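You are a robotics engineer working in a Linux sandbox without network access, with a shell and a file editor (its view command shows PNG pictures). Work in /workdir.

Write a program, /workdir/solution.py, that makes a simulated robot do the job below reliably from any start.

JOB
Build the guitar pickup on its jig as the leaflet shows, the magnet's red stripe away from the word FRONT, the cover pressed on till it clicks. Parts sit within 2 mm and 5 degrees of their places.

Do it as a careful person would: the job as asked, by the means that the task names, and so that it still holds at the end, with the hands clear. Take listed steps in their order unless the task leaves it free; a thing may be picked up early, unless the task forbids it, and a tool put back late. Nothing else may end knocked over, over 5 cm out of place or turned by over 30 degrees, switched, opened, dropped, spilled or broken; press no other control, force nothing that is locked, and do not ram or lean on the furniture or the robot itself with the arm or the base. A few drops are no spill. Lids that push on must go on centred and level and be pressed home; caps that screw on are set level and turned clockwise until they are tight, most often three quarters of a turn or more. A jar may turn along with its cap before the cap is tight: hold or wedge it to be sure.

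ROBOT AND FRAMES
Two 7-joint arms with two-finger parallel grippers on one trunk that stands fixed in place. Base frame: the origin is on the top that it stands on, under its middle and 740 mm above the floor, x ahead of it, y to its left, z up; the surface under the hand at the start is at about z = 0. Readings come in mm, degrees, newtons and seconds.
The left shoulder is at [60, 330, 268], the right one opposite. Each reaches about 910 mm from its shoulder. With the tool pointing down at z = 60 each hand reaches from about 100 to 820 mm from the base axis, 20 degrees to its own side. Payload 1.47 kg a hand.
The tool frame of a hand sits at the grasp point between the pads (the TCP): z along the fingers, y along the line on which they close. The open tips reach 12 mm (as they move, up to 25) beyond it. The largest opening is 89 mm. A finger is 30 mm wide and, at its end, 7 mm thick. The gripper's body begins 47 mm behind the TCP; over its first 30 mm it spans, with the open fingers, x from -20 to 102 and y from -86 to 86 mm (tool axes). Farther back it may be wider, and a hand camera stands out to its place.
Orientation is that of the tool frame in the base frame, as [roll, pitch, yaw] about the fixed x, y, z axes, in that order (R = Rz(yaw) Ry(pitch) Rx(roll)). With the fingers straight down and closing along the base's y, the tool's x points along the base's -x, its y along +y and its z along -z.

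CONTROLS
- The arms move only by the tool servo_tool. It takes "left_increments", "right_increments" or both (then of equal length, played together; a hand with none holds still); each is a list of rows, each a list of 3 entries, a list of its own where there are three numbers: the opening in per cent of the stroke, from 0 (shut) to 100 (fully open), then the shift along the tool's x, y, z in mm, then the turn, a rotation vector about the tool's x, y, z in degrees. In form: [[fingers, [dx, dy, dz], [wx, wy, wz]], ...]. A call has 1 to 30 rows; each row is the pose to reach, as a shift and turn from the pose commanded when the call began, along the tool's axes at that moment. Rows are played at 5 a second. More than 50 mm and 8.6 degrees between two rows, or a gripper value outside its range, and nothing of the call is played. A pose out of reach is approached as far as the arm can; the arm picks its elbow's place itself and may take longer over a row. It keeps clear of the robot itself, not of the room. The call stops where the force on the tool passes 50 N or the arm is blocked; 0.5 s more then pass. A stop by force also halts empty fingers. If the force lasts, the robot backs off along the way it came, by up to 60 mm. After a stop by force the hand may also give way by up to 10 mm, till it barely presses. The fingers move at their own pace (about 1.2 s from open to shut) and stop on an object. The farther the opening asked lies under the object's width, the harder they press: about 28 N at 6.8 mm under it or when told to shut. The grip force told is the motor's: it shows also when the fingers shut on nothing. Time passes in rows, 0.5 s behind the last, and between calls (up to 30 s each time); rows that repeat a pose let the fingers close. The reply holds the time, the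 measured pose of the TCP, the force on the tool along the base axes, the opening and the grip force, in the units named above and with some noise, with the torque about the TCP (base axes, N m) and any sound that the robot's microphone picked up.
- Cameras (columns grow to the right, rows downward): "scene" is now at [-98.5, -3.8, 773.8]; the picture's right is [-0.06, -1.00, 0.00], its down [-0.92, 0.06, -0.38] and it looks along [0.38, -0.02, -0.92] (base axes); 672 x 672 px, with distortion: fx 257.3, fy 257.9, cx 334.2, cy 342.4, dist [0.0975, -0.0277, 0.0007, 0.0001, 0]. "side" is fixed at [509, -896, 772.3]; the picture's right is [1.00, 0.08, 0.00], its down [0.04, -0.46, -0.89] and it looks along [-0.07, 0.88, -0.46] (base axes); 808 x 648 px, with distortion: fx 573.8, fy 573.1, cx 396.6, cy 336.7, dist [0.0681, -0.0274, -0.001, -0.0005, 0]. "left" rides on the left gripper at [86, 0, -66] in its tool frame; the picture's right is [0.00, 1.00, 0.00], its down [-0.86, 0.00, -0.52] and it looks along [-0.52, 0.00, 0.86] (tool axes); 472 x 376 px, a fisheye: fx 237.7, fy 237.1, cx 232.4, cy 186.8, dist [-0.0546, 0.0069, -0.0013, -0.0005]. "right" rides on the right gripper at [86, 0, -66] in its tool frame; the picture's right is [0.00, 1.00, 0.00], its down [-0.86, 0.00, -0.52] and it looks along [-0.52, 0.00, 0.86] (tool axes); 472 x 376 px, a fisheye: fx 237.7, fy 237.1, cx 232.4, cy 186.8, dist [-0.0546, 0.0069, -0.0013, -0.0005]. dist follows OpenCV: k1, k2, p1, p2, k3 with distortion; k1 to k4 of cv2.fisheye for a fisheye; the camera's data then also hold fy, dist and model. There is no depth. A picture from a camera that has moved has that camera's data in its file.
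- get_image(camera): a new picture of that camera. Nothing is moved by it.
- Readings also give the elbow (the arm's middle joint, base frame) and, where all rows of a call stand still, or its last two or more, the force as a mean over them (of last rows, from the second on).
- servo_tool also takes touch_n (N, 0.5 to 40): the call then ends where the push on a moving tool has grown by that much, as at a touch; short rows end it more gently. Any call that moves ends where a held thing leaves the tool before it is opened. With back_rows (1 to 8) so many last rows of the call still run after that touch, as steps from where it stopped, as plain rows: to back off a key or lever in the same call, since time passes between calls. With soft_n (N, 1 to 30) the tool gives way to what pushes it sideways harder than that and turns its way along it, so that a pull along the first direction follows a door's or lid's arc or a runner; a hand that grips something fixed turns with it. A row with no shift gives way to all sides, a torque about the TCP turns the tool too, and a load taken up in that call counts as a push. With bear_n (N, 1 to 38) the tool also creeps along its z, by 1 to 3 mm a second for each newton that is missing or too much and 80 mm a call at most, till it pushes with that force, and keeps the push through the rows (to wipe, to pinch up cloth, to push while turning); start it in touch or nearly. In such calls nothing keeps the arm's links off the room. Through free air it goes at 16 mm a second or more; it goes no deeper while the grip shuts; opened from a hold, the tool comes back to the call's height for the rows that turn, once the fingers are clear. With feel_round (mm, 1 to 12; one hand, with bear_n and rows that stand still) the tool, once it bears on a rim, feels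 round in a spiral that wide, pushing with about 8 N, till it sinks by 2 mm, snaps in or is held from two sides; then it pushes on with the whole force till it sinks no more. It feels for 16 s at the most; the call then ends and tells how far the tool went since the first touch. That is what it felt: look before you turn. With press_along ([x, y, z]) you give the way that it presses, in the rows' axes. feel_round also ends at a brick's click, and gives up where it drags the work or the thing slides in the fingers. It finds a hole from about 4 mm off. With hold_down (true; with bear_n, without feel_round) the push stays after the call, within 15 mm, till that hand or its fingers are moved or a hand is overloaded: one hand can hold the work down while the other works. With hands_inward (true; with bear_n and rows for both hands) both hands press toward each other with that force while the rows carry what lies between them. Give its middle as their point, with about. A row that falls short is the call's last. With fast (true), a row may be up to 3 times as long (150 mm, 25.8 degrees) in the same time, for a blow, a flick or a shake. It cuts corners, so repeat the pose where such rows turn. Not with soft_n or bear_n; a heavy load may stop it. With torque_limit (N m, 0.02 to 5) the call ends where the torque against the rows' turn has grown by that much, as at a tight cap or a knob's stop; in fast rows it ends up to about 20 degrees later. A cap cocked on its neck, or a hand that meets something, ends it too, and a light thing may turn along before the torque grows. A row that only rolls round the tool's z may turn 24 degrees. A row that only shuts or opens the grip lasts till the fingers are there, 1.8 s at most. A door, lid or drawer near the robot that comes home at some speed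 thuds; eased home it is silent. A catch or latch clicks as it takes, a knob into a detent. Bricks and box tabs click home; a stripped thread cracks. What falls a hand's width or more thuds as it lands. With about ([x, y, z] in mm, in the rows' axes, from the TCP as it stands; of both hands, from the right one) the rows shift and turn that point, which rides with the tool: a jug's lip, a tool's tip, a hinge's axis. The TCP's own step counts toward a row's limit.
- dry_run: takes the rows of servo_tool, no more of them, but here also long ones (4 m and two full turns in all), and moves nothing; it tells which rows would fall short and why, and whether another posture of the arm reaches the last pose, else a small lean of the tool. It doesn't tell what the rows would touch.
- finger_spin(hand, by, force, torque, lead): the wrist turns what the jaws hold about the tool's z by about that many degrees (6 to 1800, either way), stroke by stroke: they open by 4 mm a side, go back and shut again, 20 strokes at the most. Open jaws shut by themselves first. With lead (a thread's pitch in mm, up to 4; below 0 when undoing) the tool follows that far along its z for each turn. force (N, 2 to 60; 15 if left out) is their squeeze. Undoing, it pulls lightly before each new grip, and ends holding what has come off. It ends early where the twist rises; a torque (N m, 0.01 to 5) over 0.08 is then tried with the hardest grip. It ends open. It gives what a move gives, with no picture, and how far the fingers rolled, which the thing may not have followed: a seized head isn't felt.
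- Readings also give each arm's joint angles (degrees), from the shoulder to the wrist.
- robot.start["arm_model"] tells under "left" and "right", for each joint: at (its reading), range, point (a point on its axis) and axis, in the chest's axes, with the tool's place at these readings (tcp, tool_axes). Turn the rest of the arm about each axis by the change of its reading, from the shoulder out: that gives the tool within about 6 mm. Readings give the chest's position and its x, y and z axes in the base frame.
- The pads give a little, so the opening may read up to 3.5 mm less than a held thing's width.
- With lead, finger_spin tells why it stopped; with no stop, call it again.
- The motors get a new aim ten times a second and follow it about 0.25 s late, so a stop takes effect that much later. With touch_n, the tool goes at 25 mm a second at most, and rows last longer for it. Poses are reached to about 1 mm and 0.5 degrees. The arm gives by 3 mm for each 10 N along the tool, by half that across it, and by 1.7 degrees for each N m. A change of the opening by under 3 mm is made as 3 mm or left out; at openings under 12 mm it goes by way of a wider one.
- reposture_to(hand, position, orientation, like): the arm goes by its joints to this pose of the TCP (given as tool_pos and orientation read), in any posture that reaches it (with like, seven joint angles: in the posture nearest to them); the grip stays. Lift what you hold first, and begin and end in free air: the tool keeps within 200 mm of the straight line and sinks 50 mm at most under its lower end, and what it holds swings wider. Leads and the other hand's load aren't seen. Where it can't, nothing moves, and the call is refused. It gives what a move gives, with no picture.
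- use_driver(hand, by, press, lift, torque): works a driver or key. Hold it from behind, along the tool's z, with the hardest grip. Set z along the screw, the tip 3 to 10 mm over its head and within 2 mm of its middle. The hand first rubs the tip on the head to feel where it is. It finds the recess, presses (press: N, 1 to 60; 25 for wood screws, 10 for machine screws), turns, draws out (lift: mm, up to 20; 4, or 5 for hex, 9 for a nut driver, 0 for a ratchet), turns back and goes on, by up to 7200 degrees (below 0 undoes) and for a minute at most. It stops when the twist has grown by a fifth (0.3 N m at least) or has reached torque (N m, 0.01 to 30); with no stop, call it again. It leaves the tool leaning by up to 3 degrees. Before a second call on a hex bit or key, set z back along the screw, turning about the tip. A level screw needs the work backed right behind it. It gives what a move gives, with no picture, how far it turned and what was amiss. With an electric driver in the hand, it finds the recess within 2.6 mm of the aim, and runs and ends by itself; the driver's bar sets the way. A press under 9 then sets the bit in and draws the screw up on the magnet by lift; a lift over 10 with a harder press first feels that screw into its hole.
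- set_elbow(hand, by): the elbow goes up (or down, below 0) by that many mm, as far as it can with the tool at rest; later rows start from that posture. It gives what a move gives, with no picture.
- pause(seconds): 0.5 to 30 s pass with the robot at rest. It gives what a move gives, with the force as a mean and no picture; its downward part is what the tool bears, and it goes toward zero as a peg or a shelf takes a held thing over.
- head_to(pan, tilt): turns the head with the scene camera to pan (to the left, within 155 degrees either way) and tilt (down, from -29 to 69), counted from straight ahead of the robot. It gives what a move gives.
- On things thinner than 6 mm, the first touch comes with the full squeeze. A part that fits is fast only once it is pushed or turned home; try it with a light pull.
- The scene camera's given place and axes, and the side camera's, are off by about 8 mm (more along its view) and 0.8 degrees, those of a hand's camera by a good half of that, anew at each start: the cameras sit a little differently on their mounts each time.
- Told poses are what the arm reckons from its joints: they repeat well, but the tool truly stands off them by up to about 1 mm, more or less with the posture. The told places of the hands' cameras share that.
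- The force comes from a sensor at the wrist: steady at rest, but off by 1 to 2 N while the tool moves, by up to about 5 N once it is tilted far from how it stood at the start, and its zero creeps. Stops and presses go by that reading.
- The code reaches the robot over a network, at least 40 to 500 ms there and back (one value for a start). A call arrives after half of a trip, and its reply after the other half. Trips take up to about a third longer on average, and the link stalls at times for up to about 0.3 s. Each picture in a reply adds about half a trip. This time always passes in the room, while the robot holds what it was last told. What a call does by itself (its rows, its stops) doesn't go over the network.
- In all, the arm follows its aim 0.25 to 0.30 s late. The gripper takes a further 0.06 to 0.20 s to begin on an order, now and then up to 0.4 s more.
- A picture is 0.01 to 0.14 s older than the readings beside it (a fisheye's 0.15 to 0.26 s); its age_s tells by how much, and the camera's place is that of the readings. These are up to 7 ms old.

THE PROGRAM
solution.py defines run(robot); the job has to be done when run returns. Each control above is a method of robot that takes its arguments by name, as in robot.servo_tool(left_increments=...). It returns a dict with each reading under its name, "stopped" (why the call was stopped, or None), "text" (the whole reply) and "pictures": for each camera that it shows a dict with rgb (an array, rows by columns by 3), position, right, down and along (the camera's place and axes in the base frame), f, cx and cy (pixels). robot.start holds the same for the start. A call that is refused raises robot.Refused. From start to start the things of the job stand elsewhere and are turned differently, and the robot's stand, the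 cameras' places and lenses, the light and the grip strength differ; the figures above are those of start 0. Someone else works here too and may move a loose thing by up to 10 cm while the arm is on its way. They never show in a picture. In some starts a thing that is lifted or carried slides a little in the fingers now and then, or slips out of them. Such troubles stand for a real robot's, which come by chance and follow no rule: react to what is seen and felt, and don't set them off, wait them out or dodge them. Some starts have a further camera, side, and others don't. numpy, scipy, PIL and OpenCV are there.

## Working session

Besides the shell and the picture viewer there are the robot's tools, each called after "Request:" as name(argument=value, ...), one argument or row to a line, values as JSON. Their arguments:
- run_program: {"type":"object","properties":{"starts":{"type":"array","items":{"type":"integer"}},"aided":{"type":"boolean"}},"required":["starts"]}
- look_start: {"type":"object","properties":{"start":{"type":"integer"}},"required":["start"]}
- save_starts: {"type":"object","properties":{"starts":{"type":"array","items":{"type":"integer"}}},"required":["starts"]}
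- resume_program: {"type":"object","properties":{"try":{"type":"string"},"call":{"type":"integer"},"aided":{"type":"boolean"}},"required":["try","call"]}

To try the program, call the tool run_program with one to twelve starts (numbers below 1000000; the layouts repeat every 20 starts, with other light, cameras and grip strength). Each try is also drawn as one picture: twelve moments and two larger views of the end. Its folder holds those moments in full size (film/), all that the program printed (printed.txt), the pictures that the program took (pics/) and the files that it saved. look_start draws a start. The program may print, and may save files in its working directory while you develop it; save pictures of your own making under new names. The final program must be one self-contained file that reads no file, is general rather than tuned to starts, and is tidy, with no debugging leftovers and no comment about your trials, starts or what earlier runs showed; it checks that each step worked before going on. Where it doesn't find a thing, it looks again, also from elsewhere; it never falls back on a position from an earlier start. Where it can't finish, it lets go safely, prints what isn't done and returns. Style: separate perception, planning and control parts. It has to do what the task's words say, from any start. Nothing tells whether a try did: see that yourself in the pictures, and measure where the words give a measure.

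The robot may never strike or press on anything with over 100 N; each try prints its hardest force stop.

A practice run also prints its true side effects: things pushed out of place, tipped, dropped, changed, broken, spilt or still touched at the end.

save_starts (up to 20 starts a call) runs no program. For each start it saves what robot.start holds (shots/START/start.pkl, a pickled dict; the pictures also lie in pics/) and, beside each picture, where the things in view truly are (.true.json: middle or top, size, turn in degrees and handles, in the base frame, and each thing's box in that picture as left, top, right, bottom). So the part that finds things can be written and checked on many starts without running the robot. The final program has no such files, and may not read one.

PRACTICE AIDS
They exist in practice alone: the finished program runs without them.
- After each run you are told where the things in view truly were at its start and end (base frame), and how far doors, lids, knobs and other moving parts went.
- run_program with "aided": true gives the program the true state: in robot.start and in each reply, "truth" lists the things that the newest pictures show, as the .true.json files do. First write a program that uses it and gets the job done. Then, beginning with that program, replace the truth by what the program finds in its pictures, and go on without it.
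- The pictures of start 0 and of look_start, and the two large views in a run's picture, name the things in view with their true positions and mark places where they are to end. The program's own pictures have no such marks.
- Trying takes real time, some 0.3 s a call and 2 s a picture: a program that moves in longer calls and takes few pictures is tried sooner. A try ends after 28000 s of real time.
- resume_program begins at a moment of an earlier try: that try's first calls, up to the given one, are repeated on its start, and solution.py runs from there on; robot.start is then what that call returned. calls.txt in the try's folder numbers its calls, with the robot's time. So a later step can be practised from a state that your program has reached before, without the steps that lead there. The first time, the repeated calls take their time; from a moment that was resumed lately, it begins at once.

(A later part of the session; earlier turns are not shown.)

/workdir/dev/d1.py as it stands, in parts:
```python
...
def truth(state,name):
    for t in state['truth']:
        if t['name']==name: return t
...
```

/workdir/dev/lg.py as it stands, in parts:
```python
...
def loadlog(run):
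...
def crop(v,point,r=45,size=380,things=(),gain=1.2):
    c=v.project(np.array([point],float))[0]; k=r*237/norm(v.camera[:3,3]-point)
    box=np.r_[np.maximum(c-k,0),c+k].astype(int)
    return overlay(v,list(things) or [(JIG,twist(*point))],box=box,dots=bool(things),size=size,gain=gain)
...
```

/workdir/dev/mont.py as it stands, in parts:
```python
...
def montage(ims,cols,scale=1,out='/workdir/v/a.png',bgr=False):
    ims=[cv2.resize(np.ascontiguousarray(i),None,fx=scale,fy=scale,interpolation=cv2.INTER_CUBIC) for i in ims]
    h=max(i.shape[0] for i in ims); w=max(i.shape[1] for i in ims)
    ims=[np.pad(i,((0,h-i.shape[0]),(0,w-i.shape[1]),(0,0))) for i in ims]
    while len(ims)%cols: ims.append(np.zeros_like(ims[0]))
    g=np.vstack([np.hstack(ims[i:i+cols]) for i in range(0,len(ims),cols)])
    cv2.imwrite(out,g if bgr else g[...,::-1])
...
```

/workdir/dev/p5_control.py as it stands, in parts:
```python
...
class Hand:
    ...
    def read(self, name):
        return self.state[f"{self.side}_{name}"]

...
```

Request:
run_program(
  starts=[69,70,71,72,74,75,76,77,78,79],
  aided=true,
)

```text
start 69: the program ran to its end; ended at 1190 s after 635 calls; force stops 0; side effects: none; picture: runs/040_start69/film.png
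truly, at the start (base frame, mm): pickup baseplate middle [156.0, 56.0, 16.0], turned -129.0 degrees; bar magnet middle [340.0, 230.0, 20.0], turned 90.0 degrees; black coil bobbin middle [438.0, 0.0, 6.0], turned -96.0 degrees; cream coil bobbin middle [313.0, -136.0, 6.0], turned 24.0 degrees; pickup cover middle [283.0, -37.0, 19.0], turned 16.0 degrees; guitar pickup leaflet middle [586.0, 68.0, 133.0], turned -93.0 degrees; pickup jig middle [295.0, 90.0, 22.0], turned -90.0 degrees; pickup work board middle [295.0, 90.0, 9.0], turned -90.0 degrees; yellow pedal lead middle [314.0, -373.0, 4.0]; drum pad set volume knob middle [811.0, -170.0, 84.0], turned to 0.0 degrees (shut 0.0, open 270.0); yellow patch plug middle [205.0, -352.0, 7.0], turned -90.0 degrees
truly, at the end (base frame, mm): pickup baseplate middle [295.0, 90.0, 38.0], turned 90.0 degrees; bar magnet middle [295.0, 90.0, 39.0], turned -91.0 degrees; black coil bobbin middle [287.0, 90.0, 47.0], turned 91.0 degrees; cream coil bobbin middle [303.0, 90.0, 47.0], turned -89.0 degrees; pickup cover middle [295.0, 90.0, 45.0], turned -89.0 degrees; green pedal lead middle [314.0, -457.0, 4.0]; yellow pedal lead middle [314.0, -373.0, 4.0]; green patch plug middle [205.0, -436.0, 7.0], turned -90.0 degrees; yellow patch plug middle [205.0, -394.0, 7.0], turned -90.0 degrees; green patch plug middle [205.0, -478.0, 7.0], turned -90.0 degrees; yellow patch plug middle [205.0, -352.0, 7.0], turned -90.0 degrees; blue patch plug middle [205.0, 532.0, 7.0], turned -90.0 degrees; blue pedal lead middle [314.0, 553.0, 4.0]; blue patch plug middle [205.0, 574.0, 7.0], turned -90.0 degrees; red patch plug middle [205.0, 616.0, 7.0], turned -90.0 degrees; red pedal lead middle [314.0, 637.0, 4.0]
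truly, parts that move: drum pad set volume knob turns from 0 (shut) to 270 (open) degrees: 0 at the start, 0 to 0 on the way, 0 at the end; teal box back wall turns from 90 (shut) to 0 (open) degrees: -0 at the start, -0 to -0 on the way, -0 at the end
Trying again: dropped.
Trying again: dropped.
Trying again: dropped.
Trying again: dropped.
Trying again: dropped.
The pickup is built, and its cover has clicked.

start 70: the program ran to its end; ended at 3617 s after 859 calls; force stops 0; side effects: none; picture: runs/040_start70/film.png
truly, at the start (base frame, mm): pickup baseplate middle [174.0, 37.0, 16.0], turned -24.0 degrees; bar magnet middle [340.0, 130.0, 20.0], turned 90.0 degrees; black coil bobbin middle [436.0, -181.0, 6.0], turned 171.0 degrees; cream coil bobbin middle [180.0, -44.0, 12.0], turned -115.0 degrees; pickup cover middle [302.0, -196.0, 19.0], turned -76.0 degrees; guitar pickup leaflet middle [579.0, -15.0, 133.0], turned -91.0 degrees; pickup jig middle [295.0, -10.0, 22.0], turned -90.0 degrees; pickup work board middle [295.0, -10.0, 9.0], turned -90.0 degrees; yellow pedal lead middle [314.0, -473.0, 4.0]; yellow patch plug middle [205.0, -452.0, 7.0], turned -90.0 degrees; yellow patch plug middle [205.0, -494.0, 7.0], turned -90.0 degrees; green pedal lead middle [314.0, -557.0, 4.0]; drum pad set volume knob middle [811.0, -270.0, 84.0], turned to 0.0 degrees (shut 0.0, open 270.0)
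truly, at the end (base frame, mm): pickup baseplate middle [234.0, 126.0, 20.0], turned -90.0 degrees; bar magnet middle [340.0, 130.0, 20.0], turned 90.0 degrees; black coil bobbin middle [436.0, -181.0, 6.0], turned 171.0 degrees; cream coil bobbin middle [179.0, -44.0, 12.0], turned -114.0 degrees; pickup cover middle [302.0, -196.0, 19.0], turned -76.0 degrees; blue pedal lead middle [314.0, 453.0, 4.0]; yellow pedal lead middle [314.0, -473.0, 4.0]; blue patch plug middle [205.0, 432.0, 7.0], turned -90.0 degrees; yellow patch plug middle [205.0, -452.0, 7.0], turned -90.0 degrees; blue patch plug middle [205.0, 474.0, 7.0], turned -90.0 degrees; yellow patch plug middle [205.0, -494.0, 7.0], turned -90.0 degrees; red pedal lead middle [314.0, 537.0, 4.0]; red patch plug middle [205.0, 516.0, 7.0], turned -90.0 degrees; green patch plug middle [205.0, -536.0, 7.0], turned -90.0 degrees; green pedal lead middle [314.0, -557.0, 4.0]; red patch plug middle [205.0, 558.0, 7.0], turned -90.0 degrees
truly, parts that move: drum pad set volume knob turns from 0 (shut) to 270 (open) degrees: 0 at the start, 0 to 0 on the way, 0 at the end
Trying again: dropped.
Trying again: the baseplate is not to be seen.
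Trying again: the baseplate is not to be seen.
Trying again: the baseplate is not to be seen.
Trying again: the baseplate is not to be seen.
Trying again: the baseplate is not to be seen.
Trying again: the baseplate is not to be seen.
Trying again: the baseplate is not to be seen.
Trying again: the baseplate is not to be seen.
Trying again: the baseplate is not to be seen.
Trying again: the baseplate is not to be seen.
Trying again: the baseplate is not to be seen.
Trying again: the baseplate is not to be seen.
Trying again: the baseplate is not to be seen.
Trying again: the baseplate is not to be seen.
Trying again: the baseplate is not to be seen.
Trying again: the baseplate is not to be seen.
Trying again: the baseplate is not to be seen.
Trying again: the baseplate is not to be seen.
Trying again: the baseplate is not to be seen.
Trying again: the baseplate is not to be seen.
Trying again: the baseplate is not to be seen.
Gave up, as the baseplate could not be fitted. Not done: the baseplate is not fitted, the magnet is not fitted, the black bobbin is not fitted, the cream bobbin is not fitted, the cover is not fitted, the cover is not pressed home.

start 71: the program ran to its end; ended at 1632 s after 888 calls; force stops 0; side effects: none; picture: runs/040_start71/film.png
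truly, at the start (base frame, mm): pickup baseplate middle [188.0, 73.0, 16.0], turned -127.0 degrees; bar magnet middle [340.0, 130.0, 20.0], turned 90.0 degrees; black coil bobbin middle [451.0, 34.0, 6.0], turned -158.0 degrees; cream coil bobbin middle [157.0, 215.0, 6.0], turned -89.0 degrees; pickup cover middle [293.0, -150.0, 19.0], turned -90.0 degrees; guitar pickup leaflet middle [596.0, 22.0, 133.0], turned -91.0 degrees; pickup jig middle [295.0, -10.0, 22.0], turned -90.0 degrees; pickup work board middle [295.0, -10.0, 9.0], turned -90.0 degrees; blue pedal lead middle [314.0, 453.0, 4.0]; blue patch plug middle [205.0, 432.0, 7.0], turned -90.0 degrees; blue patch plug middle [205.0, 474.0, 7.0], turned -90.0 degrees; red pedal lead middle [314.0, 537.0, 4.0]
truly, at the end (base frame, mm): pickup baseplate middle [295.0, -10.0, 38.0], turned 90.0 degrees; bar magnet middle [295.0, -11.0, 39.0], turned -89.0 degrees; black coil bobbin middle [287.0, -10.0, 47.0], turned 90.0 degrees; cream coil bobbin middle [303.0, -10.0, 47.0], turned 90.0 degrees; pickup cover middle [295.0, -10.0, 45.0], turned 90.0 degrees; blue pedal lead middle [314.0, 453.0, 4.0]; yellow pedal lead middle [314.0, -473.0, 4.0]; blue patch plug middle [205.0, 432.0, 7.0], turned -90.0 degrees; yellow patch plug middle [205.0, -452.0, 7.0], turned -90.0 degrees; blue patch plug middle [205.0, 474.0, 7.0], turned -90.0 degrees; yellow patch plug middle [205.0, -494.0, 7.0], turned -90.0 degrees; red pedal lead middle [314.0, 537.0, 4.0]; red patch plug middle [205.0, 516.0, 7.0], turned -90.0 degrees; green pedal lead middle [314.0, -557.0, 4.0]; green patch plug middle [205.0, -536.0, 7.0], turned -90.0 degrees; red patch plug middle [205.0, 558.0, 7.0], turned -90.0 degrees
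Trying again: dropped.
Trying again: dropped.
Trying again: the magnet has been moved.
Trying again: dropped.
Trying again: dropped.
Trying again: dropped.
Trying again: dropped.
Trying again: the fingers missed the cream bobbin.
Trying again: the right hand did not get through (stopped in row 11 (right hand): the held thing left the tool; the commanded pose is now the measured one).
Trying again: dropped.
The pickup is built, and its cover has clicked.

start 72: the program ran to its end; ended at 1522 s after 1033 calls; force stops 0; side effects: none; picture: runs/040_start72/film.png
truly, at the start (base frame, mm): pickup baseplate middle [111.0, -11.0, 11.0], turned -91.0 degrees; bar magnet middle [290.0, 180.0, 20.0], turned 90.0 degrees; black coil bobbin middle [383.0, -37.0, 6.0], turned -67.0 degrees; cream coil bobbin middle [118.0, -150.0, 6.0], turned -110.0 degrees; pickup cover middle [248.0, -112.0, 19.0], turned -43.0 degrees; guitar pickup leaflet middle [525.0, 130.0, 133.0], turned -92.0 degrees; pickup jig middle [245.0, 40.0, 22.0], turned -90.0 degrees; pickup work board middle [245.0, 40.0, 9.0], turned -90.0 degrees; yellow pedal lead middle [264.0, -423.0, 4.0]; yellow patch plug middle [155.0, -402.0, 7.0], turned -90.0 degrees; drum pad set volume knob middle [761.0, -220.0, 84.0], turned to 0.0 degrees (shut 0.0, open 270.0); green pedal lead middle [264.0, -507.0, 4.0]; yellow patch plug middle [155.0, -444.0, 7.0], turned -90.0 degrees; drum pad set power switch middle [756.0, -370.0, 90.0], turned to -0.0 degrees (shut 0.0, open 36.0); green patch plug middle [155.0, -486.0, 7.0], turned -90.0 degrees
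truly, at the end (base frame, mm): pickup baseplate middle [245.0, 40.0, 38.0], turned -90.0 degrees; bar magnet middle [244.0, 40.0, 39.0], turned -90.0 degrees; black coil bobbin middle [237.0, 40.0, 47.0], turned 90.0 degrees; cream coil bobbin middle [253.0, 40.0, 47.0], turned 89.0 degrees; pickup cover middle [245.0, 40.0, 45.0], turned 89.0 degrees; yellow pedal lead middle [264.0, -423.0, 4.0]; blue pedal lead middle [264.0, 503.0, 4.0]; green pedal lead middle [264.0, -507.0, 4.0]; yellow patch plug middle [155.0, -402.0, 7.0], turned -90.0 degrees; yellow patch plug middle [155.0, -444.0, 7.0], turned -90.0 degrees; blue patch plug middle [155.0, 482.0, 7.0], turned -90.0 degrees; green patch plug middle [155.0, -486.0, 7.0], turned -90.0 degrees; blue patch plug middle [155.0, 524.0, 7.0], turned -90.0 degrees; green patch plug middle [155.0, -528.0, 7.0], turned -90.0 degrees; red pedal lead middle [264.0, 587.0, 4.0]; red patch plug middle [155.0, 566.0, 7.0], turned -90.0 degrees
truly, parts that move: drum pad set volume knob turns from 0 (shut) to 270 (open) degrees: 0 at the start, 0 to 0 on the way, 0 at the end; drum pad set power switch turns from 0 (shut) to 36 (open) degrees: -0 at the start, -0 to -0 on the way, -0 at the end
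Trying again: dropped.
Trying again: dropped.
Trying again: the fingers missed the magnet.
Trying again: dropped.
Trying again: dropped.
Trying again: the magnet does not go in.
Trying again: dropped.
Trying again: dropped.
Trying again: dropped.
The pickup is built, and its cover has clicked.

start 74: the program ran to its end; ended at 3613 s after 929 calls; force stops 0; side effects: none; picture: runs/040_start74/film.png
truly, at the start (base frame, mm): pickup baseplate middle [87.0, 71.0, 16.0], turned 22.0 degrees; bar magnet middle [240.0, 180.0, 20.0], turned 90.0 degrees; black coil bobbin middle [355.0, -38.0, 6.0], turned -110.0 degrees; cream coil bobbin middle [145.0, -133.0, 15.0], turned -107.0 degrees; pickup cover middle [193.0, -100.0, 19.0], turned -90.0 degrees; guitar pickup leaflet middle [493.0, -16.0, 133.0], turned -89.0 degrees; pickup jig middle [195.0, 40.0, 22.0], turned -90.0 degrees; pickup work board middle [195.0, 40.0, 9.0], turned -90.0 degrees; yellow pedal lead middle [214.0, -423.0, 4.0]; yellow patch plug middle [105.0, -402.0, 7.0], turned -90.0 degrees; green pedal lead middle [214.0, -507.0, 4.0]; drumstick middle [840.0, 165.0, 27.0], turned 2.0 degrees; drumstick middle [840.0, 130.0, 27.0], turned 0.0 degrees
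truly, at the end (base frame, mm): pickup baseplate middle [137.0, 196.0, 20.0], turned 89.0 degrees; bar magnet middle [240.0, 180.0, 20.0], turned 90.0 degrees; black coil bobbin middle [355.0, -38.0, 6.0], turned -110.0 degrees; cream coil bobbin middle [145.0, -133.0, 15.0], turned -107.0 degrees; pickup cover middle [193.0, -100.0, 19.0], turned -90.0 degrees; yellow pedal lead middle [214.0, -423.0, 4.0]; blue pedal lead middle [214.0, 503.0, 4.0]; green pedal lead middle [214.0, -507.0, 4.0]; yellow patch plug middle [105.0, -402.0, 7.0], turned -90.0 degrees; yellow patch plug middle [105.0, -444.0, 7.0], turned -90.0 degrees; red pedal lead middle [214.0, 587.0, 4.0]; blue patch plug middle [105.0, 482.0, 7.0], turned -90.0 degrees; green patch plug middle [105.0, -486.0, 7.0], turned -90.0 degrees; blue patch plug middle [105.0, 524.0, 7.0], turned -90.0 degrees; green patch plug middle [105.0, -528.0, 7.0], turned -90.0 degrees; red patch plug middle [105.0, 566.0, 7.0], turned -90.0 degrees
Trying again: dropped.
Trying again: the baseplate is not to be seen.
Trying again: the baseplate is not to be seen.
Trying again: the baseplate is not to be seen.
Trying again: the baseplate is not to be seen.
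Trying again: the baseplate is not to be seen.
Trying again: the baseplate is not to be seen.
Trying again: the baseplate is not to be seen.
Trying again: the baseplate is not to be seen.
Trying again: the baseplate is not to be seen.
Trying again: the baseplate is not to be seen.
Trying again: the baseplate is not to be seen.
Trying again: the baseplate is not to be seen.
Trying again: the baseplate is not to be seen.
Trying again: the baseplate is not to be seen.
Trying again: the baseplate is not to be seen.
Trying again: the baseplate is not to be seen.
Trying again: the baseplate is not to be seen.
Trying again: the baseplate is not to be seen.
Trying again: the baseplate is not to be seen.
Trying again: the baseplate is not to be seen.
Gave up, as the baseplate could not be fitted. Not done: the baseplate is not fitted, the magnet is not fitted, the black bobbin is not fitted, the cream bobbin is not fitted, the cover is not fitted, the cover is not pressed home.

start 75: the program ran to its end; ended at 1451 s after 909 calls; force stops 0; side effects: none; picture: runs/040_start75/film.png
truly, at the start (base frame, mm): pickup baseplate middle [161.0, 25.0, 16.0], turned -33.0 degrees; bar magnet middle [340.0, 130.0, 20.0], turned 90.0 degrees; black coil bobbin middle [456.0, -62.0, 6.0], turned -176.0 degrees; cream coil bobbin middle [209.0, -82.0, 15.0], turned 106.0 degrees; pickup cover middle [305.0, -188.0, 19.0], turned 26.0 degrees; guitar pickup leaflet middle [605.0, -37.0, 133.0], turned -92.0 degrees; pickup jig middle [295.0, -10.0, 22.0], turned -90.0 degrees; pickup work board middle [295.0, -10.0, 9.0], turned -90.0 degrees; yellow pedal lead middle [314.0, -473.0, 4.0]; yellow patch plug middle [205.0, -452.0, 7.0], turned -90.0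 degrees; drum pad set volume knob middle [811.0, -270.0, 84.0], turned to 0.0 degrees (shut 0.0, open 270.0)
truly, at the end (base frame, mm): pickup baseplate middle [295.0, -10.0, 38.0], turned -90.0 degrees; bar magnet middle [296.0, -9.0, 39.0], turned -90.0 degrees; black coil bobbin middle [287.0, -10.0, 47.0], turned -90.0 degrees; cream coil bobbin middle [304.0, -10.0, 47.0], turned 90.0 degrees; pickup cover middle [295.0, -10.0, 45.0], turned -90.0 degrees; blue pedal lead middle [314.0, 453.0, 4.0]; yellow pedal lead middle [314.0, -473.0, 4.0]; blue patch plug middle [205.0, 432.0, 7.0], turned -90.0 degrees; yellow patch plug middle [205.0, -452.0, 7.0], turned -90.0 degrees; blue patch plug middle [205.0, 474.0, 7.0], turned -90.0 degrees; yellow patch plug middle [205.0, -494.0, 7.0], turned -90.0 degrees; red pedal lead middle [314.0, 537.0, 4.0]; red patch plug middle [205.0, 516.0, 7.0], turned -90.0 degrees; green patch plug middle [205.0, -536.0, 7.0], turned -90.0 degrees; green pedal lead middle [314.0, -557.0, 4.0]; red patch plug middle [205.0, 558.0, 7.0], turned -90.0 degrees
truly, parts that move: drum pad set volume knob turns from 0 (shut) to 270 (open) degrees: 0 at the start, 0 to 0 on the way, 0 at the end
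Trying again: dropped.
Trying again: dropped.
Trying again: the magnet has been moved.
Trying again: dropped.
Trying again: dropped.
Trying again: the magnet has been moved.
Trying again: dropped.
Trying again: dropped.
Trying again: dropped.
The pickup is built, and its cover has clicked.

start 76: the program ran to its end; ended at 1256 s after 765 calls; force stops 0; side effects: none; picture: runs/040_start76/film.png
truly, at the start (base frame, mm): pickup baseplate middle [160.0, 232.0, 11.0], turned 63.0 degrees; bar magnet middle [340.0, 180.0, 20.0], turned 90.0 degrees; black coil bobbin middle [454.0, -50.0, 6.0], turned -133.0 degrees; cream coil bobbin middle [157.0, -154.0, 6.0], turned 118.0 degrees; pickup cover middle [285.0, -153.0, 19.0], turned 6.0 degrees; guitar pickup leaflet middle [604.0, -11.0, 133.0], turned -91.0 degrees; pickup jig middle [295.0, 40.0, 22.0], turned -90.0 degrees; pickup work board middle [295.0, 40.0, 9.0], turned -90.0 degrees; yellow pedal lead middle [314.0, -423.0, 4.0]; drum pad set volume knob middle [811.0, -220.0, 84.0], turned to 0.0 degrees (shut 0.0, open 270.0); yellow patch plug middle [205.0, -402.0, 7.0], turned -90.0 degrees
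truly, at the end (base frame, mm): pickup baseplate middle [295.0, 40.0, 38.0], turned 90.0 degrees; bar magnet middle [295.0, 40.0, 39.0], turned -90.0 degrees; black coil bobbin middle [287.0, 41.0, 47.0], turned 90.0 degrees; cream coil bobbin middle [302.0, 40.0, 47.0], turned -90.0 degrees; pickup cover middle [295.0, 40.0, 45.0], turned -91.0 degrees; yellow pedal lead middle [314.0, -423.0, 4.0]; yellow patch plug middle [205.0, -402.0, 7.0], turned -90.0 degrees; yellow patch plug middle [205.0, -444.0, 7.0], turned -90.0 degrees; green pedal lead middle [314.0, -507.0, 4.0]; blue pedal lead middle [314.0, 503.0, 4.0]; green patch plug middle [205.0, -486.0, 7.0], turned -90.0 degrees; blue patch plug middle [205.0, 482.0, 7.0], turned -90.0 degrees; blue patch plug middle [205.0, 524.0, 7.0], turned -90.0 degrees; green patch plug middle [205.0, -528.0, 7.0], turned -90.0 degrees; red patch plug middle [205.0, 566.0, 7.0], turned -90.0 degrees; red pedal lead middle [314.0, 587.0, 4.0]
truly, parts that move: drum pad set volume knob turns from 0 (shut) to 270 (open) degrees: 0 at the start, 0 to 0 on the way, 0 at the end
Trying again: dropped.
Trying again: dropped.
Trying again: dropped.
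Trying again: dropped.
Trying again: the magnet has been moved.
Trying again: dropped.
Trying again: dropped.
Trying again: dropped.
The pickup is built, and its cover has clicked.

start 77: the program ran to its end; ended at 1207 s after 647 calls; force stops 0; side effects: none; picture: runs/040_start77/film.png
truly, at the start (base frame, mm): pickup baseplate middle [270.0, 139.0, 20.0], turned 179.0 degrees; bar magnet middle [340.0, 180.0, 20.0], turned 90.0 degrees; black coil bobbin middle [421.0, -154.0, 11.0], turned 45.0 degrees; cream coil bobbin middle [200.0, 72.0, 15.0], turned -169.0 degrees; pickup cover middle [293.0, -100.0, 19.0], turned -90.0 degrees; guitar pickup leaflet middle [580.0, 98.0, 133.0], turned -89.0 degrees; pickup jig middle [295.0, 40.0, 22.0], turned -90.0 degrees; pickup work board middle [295.0, 40.0, 9.0], turned -90.0 degrees; blue pedal lead middle [314.0, 503.0, 4.0]; blue patch plug middle [205.0, 482.0, 7.0], turned -90.0 degrees; yellow pedal lead middle [314.0, -423.0, 4.0]; yellow patch plug middle [205.0, -402.0, 7.0], turned -90.0 degrees; blue patch plug middle [205.0, 524.0, 7.0], turned -90.0 degrees
truly, at the end (base frame, mm): pickup baseplate middle [295.0, 40.0, 38.0], turned -90.0 degrees; bar magnet middle [295.0, 40.0, 39.0], turned -90.0 degrees; black coil bobbin middle [287.0, 40.0, 47.0], turned 90.0 degrees; cream coil bobbin middle [303.0, 40.0, 47.0], turned -90.0 degrees; pickup cover middle [295.0, 40.0, 45.0], turned -90.0 degrees; yellow pedal lead middle [314.0, -423.0, 4.0]; yellow patch plug middle [205.0, -402.0, 7.0], turned -90.0 degrees; yellow patch plug middle [205.0, -444.0, 7.0], turned -90.0 degrees; blue pedal lead middle [314.0, 503.0, 4.0]; green pedal lead middle [314.0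, -507.0, 4.0]; blue patch plug middle [205.0, 482.0, 7.0], turned -90.0 degrees; green patch plug middle [205.0, -486.0, 7.0], turned -90.0 degrees; blue patch plug middle [205.0, 524.0, 7.0], turned -90.0 degrees; green patch plug middle [205.0, -528.0, 7.0], turned -90.0 degrees; red patch plug middle [205.0, 566.0, 7.0], turned -90.0 degrees; red pedal lead middle [314.0, 587.0, 4.0]
Trying again: dropped.
Trying again: dropped.
Trying again: dropped.
Trying again: dropped.
Trying again: dropped.
Trying again: dropped.
Trying again: dropped.
The pickup is built, and its cover has clicked.

start 78: the program ran to its end; ended at 1170 s after 743 calls; force stops 0; side effects: none; picture: runs/040_start78/film.png
truly, at the start (base frame, mm): pickup baseplate middle [220.0, -69.0, 20.0], turned 174.0 degrees; bar magnet middle [340.0, 230.0, 20.0], turned 90.0 degrees; black coil bobbin middle [404.0, 213.0, 15.0], turned -1.0 degrees; cream coil bobbin middle [161.0, 219.0, 6.0], turned -98.0 degrees; pickup cover middle [317.0, -100.0, 19.0], turned 145.0 degrees; guitar pickup leaflet middle [593.0, 94.0, 133.0], turned -85.0 degrees; drum pad set volume knob middle [811.0, -170.0, 84.0], turned to 0.0 degrees (shut 0.0, open 270.0); pickup jig middle [295.0, 90.0, 22.0], turned -90.0 degrees; pickup work board middle [295.0, 90.0, 9.0], turned -90.0 degrees; drum pad set middle [930.0, -130.0, 48.0], turned -90.0 degrees; snare pad middle [950.0, 20.0, 85.0], slid to -0.0 (shut 0.0, open 3.0); blue pedal lead middle [314.0, 553.0, 4.0]; blue patch plug middle [205.0, 532.0, 7.0], turned -90.0 degrees
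truly, at the end (base frame, mm): pickup baseplate middle [295.0, 90.0, 38.0], turned 90.0 degrees; bar magnet middle [295.0, 90.0, 39.0], turned -90.0 degrees; black coil bobbin middle [287.0, 90.0, 47.0], turned 90.0 degrees; cream coil bobbin middle [303.0, 90.0, 47.0], turned 90.0 degrees; pickup cover middle [295.0, 90.0, 45.0], turned -91.0 degrees; green pedal lead middle [314.0, -457.0, 4.0]; yellow pedal lead middle [314.0, -373.0, 4.0]; green patch plug middle [205.0, -436.0, 7.0], turned -90.0 degrees; yellow patch plug middle [205.0, -394.0, 7.0], turned -90.0 degrees; green patch plug middle [205.0, -478.0, 7.0], turned -90.0 degrees; yellow patch plug middle [205.0, -352.0, 7.0], turned -90.0 degrees; blue patch plug middle [205.0, 532.0, 7.0], turned -90.0 degrees; blue pedal lead middle [314.0, 553.0, 4.0]; blue patch plug middle [205.0, 574.0, 7.0], turned -90.0 degrees; red patch plug middle [205.0, 616.0, 7.0], turned -90.0 degrees; red pedal lead middle [314.0, 637.0, 4.0]
truly, parts that move: drum pad set volume knob turns from 0 (shut) to 270 (open) degrees: 0 at the start, 0 to 0 on the way, 0 at the end; snare pad slides from 0 (shut) to 3 (open) mm: -0 at the start, -0 to -0 on the way, -0 at the end
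Trying again: dropped.
Trying again: dropped.
Trying again: dropped.
Trying again: dropped.
Trying again: dropped.
Trying again: dropped.
Trying again: dropped.
The pickup is built, and its cover has clicked.

start 79: the program ran to its end; ended at 1541 s after 964 calls; force stops 0; side effects: none; picture: runs/040_start79/film.png
truly, at the start (base frame, mm): pickup baseplate middle [157.0, 96.0, 11.0], turned -85.0 degrees; bar magnet middle [340.0, 130.0, 20.0], turned 90.0 degrees; black coil bobbin middle [446.0, 56.0, 6.0], turned 145.0 degrees; cream coil bobbin middle [201.0, -10.0, 15.0], turned -123.0 degrees; pickup cover middle [293.0, -150.0, 19.0], turned -90.0 degrees; guitar pickup leaflet middle [600.0, 64.0, 133.0], turned -90.0 degrees; pickup jig middle [295.0, -10.0, 22.0], turned -90.0 degrees; pickup work board middle [295.0, -10.0, 9.0], turned -90.0 degrees; blue pedal lead middle [314.0, 453.0, 4.0]; blue patch plug middle [205.0, 432.0, 7.0], turned -90.0 degrees
truly, at the end (base frame, mm): pickup baseplate middle [295.0, -10.0, 38.0], turned -90.0 degrees; bar magnet middle [295.0, -10.0, 39.0], turned -90.0 degrees; black coil bobbin middle [287.0, -10.0, 47.0], turned 90.0 degrees; cream coil bobbin middle [303.0, -10.0, 47.0], turned 90.0 degrees; pickup cover middle [295.0, -10.0, 45.0], turned -90.0 degrees; blue pedal lead middle [314.0, 453.0, 4.0]; yellow pedal lead middle [314.0, -473.0, 4.0]; blue patch plug middle [205.0, 432.0, 7.0], turned -90.0 degrees; yellow patch plug middle [205.0, -452.0, 7.0], turned -90.0 degrees; blue patch plug middle [205.0, 474.0, 7.0], turned -90.0 degrees; yellow patch plug middle [205.0, -494.0, 7.0], turned -90.0 degrees; red pedal lead middle [314.0, 537.0, 4.0];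 red patch plug middle [205.0, 516.0, 7.0], turned -90.0 degrees; green patch plug middle [205.0, -536.0, 7.0], turned -90.0 degrees; green pedal lead middle [314.0, -557.0, 4.0]; green patch plug middle [205.0, -578.0, 7.0], turned -90.0 degrees
Trying again: dropped.
Trying again: the right hand did not get through (stopped in row 7 (right hand): the held thing left the tool; the commanded pose is now the measured one).
Trying again: the right hand did not get through (stopped in row 9 (right hand): the held thing left the tool; the commanded pose is now the measured one).
Trying again: dropped.
Trying again: dropped.
Trying again: the magnet did not come up.
Trying again: dropped.
Trying again: dropped.
Trying again: dropped.
Trying again: dropped.
The pickup is built, and its cover has clicked.
```

```bash
cd /workdir/dev; for r in 70 74; do echo == $r; grep -E "measure|MOVE|>>>|confirm|SABOT|seek|release|find" ../runs/040_start$r/log.txt | awk '/SABOTAGE baseplate/{p=1} p' | head -30 | cut -c1-205; done
```

```text
== 70
[130 302s] SABOTAGE baseplate [314.5 -15.2  62.2  -8.    0.   91.5]
[130 302s]   release [314.6 -14.8  62.1  -8.2   0.1  91.3] 23.5 0.0
>>> Trying again: dropped.
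[139 322s] measure baseplate False [26, 27] [314.6 -14.8  62.1  -8.2   0.1  91.3] [0.02, 0.16] true [361.0, -19.0, 22.0] y-96.0 t131
[139 322s] find baseplate [313.17 -14.84  72.01]
[145 385s] seek baseplate False [28, 29] true [361.0, -19.0, 22.0] y-96.0 t131
[152 484s] seek baseplate False [28, 29, 30, 31] true [361.0, -19.0, 22.0] y-96.0 t131
[158 569s] seek baseplate False [28, 29, 30, 31, 32, 33] true [361.0, -19.0, 22.0] y-96.0 t131
[164 664s] seek baseplate False [28, 29, 30, 31, 32, 33, 34, 35] true [361.0, -19.0, 22.0] y-96.0 t131
[170 769s] seek baseplate False [28, 29, 30, 31, 32, 33, 34, 35, 36, 37] true [361.0, -19.0, 22.0] y-96.0 t131
>>> Trying again: the baseplate is not to be seen.
[170 769s] find baseplate [294.76  -9.18   9.  ]
[176 844s] seek baseplate False [38, 39] true [361.0, -19.0, 22.0] y-96.0 t131
[183 924s] seek baseplate False [38, 39, 40, 41] true [361.0, -19.0, 22.0] y-96.0 t131
[189 1019s] seek baseplate False [38, 39, 40, 41, 42, 43] true [361.0, -19.0, 22.0] y-96.0 t131
[195 1123s] seek baseplate False [38, 39, 40, 41, 42, 43, 44, 45] true [361.0, -19.0, 22.0] y-96.0 t131
[201 1199s] seek baseplate False [38, 39, 40, 41, 42, 43, 44, 45, 46, 47] true [361.0, -19.0, 22.0] y-96.0 t131
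>>> Trying again: the baseplate is not to be seen.
[201 1199s] find baseplate [294.76  -9.18   9.  ]
[207 1254s] seek baseplate True [48, 49] [ 369.3  -19.3   29.8 -134.    -0.2   83.4] true [361.0, -19.0, 22.0] y-96.0 t131
[213 1275s] measure baseplate True [50, 51] [369.4 -19.1  29.5 131.1  -0.1 -96.4] [0.78, 0.94] true [361.0, -19.0, 22.0] y-96.0 t131
[216 1293s] MOVE left baseplate LAY [  0.    8.8  -4.5   0.   60.  -90. ] 88.9 cost 69 at [367.  -18.8  39.  179.9 -11.1  -6.4] to [265.7 126.4  25.   90.    0.  -90. ]
[217 1294s] confirm baseplate True 52 [369.2 -19.2  29.5 131.1  -0.1 -96.6] 0.92 true [361.0, -19.0, 22.0] y-96.0 t131
[235 1308s]   release [265.7 126.3  25.1  89.8  -0.2 -89.9] 84.8 27.1
[243 1327s] measure baseplate False [54, 55] [265.7 126.3  25.1  89.8  -0.2 -89.9] [0.13, 0.03] true [234.0, 126.0, 20.0] y-90.0 t180
[243 1327s] find baseplate [255.66 126.31  25.11]
[249 1383s] seek baseplate False [56, 57] true [234.0, 126.0, 20.0] y-90.0 t180
[256 1448s] seek baseplate False [56, 57, 58, 59] true [234.0, 126.0, 20.0] y-90.0 t180
[262 1508s] seek baseplate False [56, 57, 58, 59, 60, 61] true [234.0, 126.0, 20.0] y-90.0 t180
[268 1566s] seek baseplate False [56, 57, 58, 59, 60, 61, 62, 63] true [234.0, 126.0, 20.0] y-90.0 t180
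== 74
[123 232s] SABOTAGE baseplate [213.3  28.9  63.9   5.2  -0.   68.5]
[123 232s]   release [213.4  29.2  64.7   4.8   0.2  68.8] 23.4 0.1
>>> Trying again: dropped.
[132 252s] measure baseplate False [22, 23] [213.4  29.2  64.7   4.8   0.2  68.8] [0.1, 0.16] true [258.0, 13.0, 22.0] y-92.0 t131
[132 252s] find baseplate [214.24  28.97  74.65]
[139 295s] seek baseplate False [24, 25] true [258.0, 13.0, 22.0] y-92.0 t131
[145 376s] seek baseplate False [24, 25, 26, 27] true [258.0, 13.0, 22.0] y-92.0 t131
[151 475s] seek baseplate False [24, 25, 26, 27, 28, 29] true [258.0, 13.0, 22.0] y-92.0 t131
[158 555s] seek baseplate False [24, 25, 26, 27, 28, 29, 30, 31] true [258.0, 13.0, 22.0] y-92.0 t131
[167 653s] seek baseplate False [24, 25, 26, 27, 28, 29, 30, 31, 32, 33] true [258.0, 13.0, 22.0] y-92.0 t131
>>> Trying again: the baseplate is not to be seen.
[167 653s] find baseplate [195.78  40.19   9.  ]
[174 738s] seek baseplate True [34, 35] [267.   13.3  28.9 130.3   0.2 -93. ] true [258.0, 13.0, 22.0] y-92.0 t131
[180 759s] measure baseplate True [36, 37] [ 267.1   13.    29.2 -130.9   -0.2   87.3] [0.85, 0.94] true [258.0, 13.0, 22.0] y-92.0 t131
[183 773s] MOVE right baseplate LAY [-0.  -9.5 -2.9  0.  70.  90. ] 88.9 cost 86 at [ 263.1   13.2   38.2 -179.8  -20.9   -2.8] to [167.1 175.7  25.  -90.   -0.   89.9]
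[184 774s] confirm baseplate True 38 [ 267.1   13.1   29.2 -130.9   -0.2   87.2] 0.9 true [258.0, 13.0, 22.0] y-92.0 t131
[202 786s]   release [166.8 176.2  25.3 -90.2  -0.4  89.9] 84.7 27.1
[210 814s] measure baseplate True [40, 41] [134.1 175.9  29.  180.   -0.  -90.3] [0.85, 0.67] true [134.0, 176.0, 20.0] y-90.0 t180
[213 840s] MOVE right baseplate LAY [ -0.   -5.1  -8.2   0.  -30.  -90. ] 88.9 cost 102 at [139.1 175.9  37.2 180.   30.   -0.3] to [167.1 195.1  25.  -90.   -0.   89.9]
[214 841s] confirm baseplate True 42 [ 131.   175.1   29.  -180.    -0.   -90.8] 0.67 true [134.0, 176.0, 20.0] y-90.0 t180
[233 855s]   release [166.8 195.1  22.9 -89.8  -0.   90. ] 84.7 27.8
[248 879s] measure baseplate False [44, 45] [166.8 195.1  22.9 -89.8  -0.   90. ] [0.07, 0.08] true [137.0, 196.0, 20.0] y89.0 t180
[248 879s] find baseplate [156.81 195.11  22.94]
[255 930s] seek baseplate False [46, 47] true [137.0, 196.0, 20.0] y89.0 t180
[261 1026s] seek baseplate False [46, 47, 48, 49] true [137.0, 196.0, 20.0] y89.0 t180
[267 1119s] seek baseplate False [46, 47, 48, 49, 50, 51] true [137.0, 196.0, 20.0] y89.0 t180
[274 1198s] seek baseplate False [46, 47, 48, 49, 50, 51, 52, 53] true [137.0, 196.0, 20.0] y89.0 t180
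[283 1280s] seek baseplate False [46, 47, 48, 49, 50, 51, 52, 53, 54, 55] true [137.0, 196.0, 20.0] y89.0 t180
>>> Trying again: the baseplate is not to be seen.
[283 1280s] find baseplate [195.78  40.19   9.  ]
```

```bash
cd /workdir/dev; export OMP_NUM_THREADS=1; cat > s27.py <<'E'
exec(open('/workdir/dev/lg.py').read())
ims=[]
for run,ids in (('040_start70',(28,29,50,51,56,57)),('040_start74',(24,25,40,41,46,47))):
    V,S=loadlog(run)
    for k in ids:
        c=np.array(V[k].truth['pickup baseplate']['centre'],float) if 'pickup baseplate' in V[k].truth else c
        ims.append(crop(V[k],c,r=60,size=300))
montage(ims,6)
E
python s27.py
```

```text
(no output)
```

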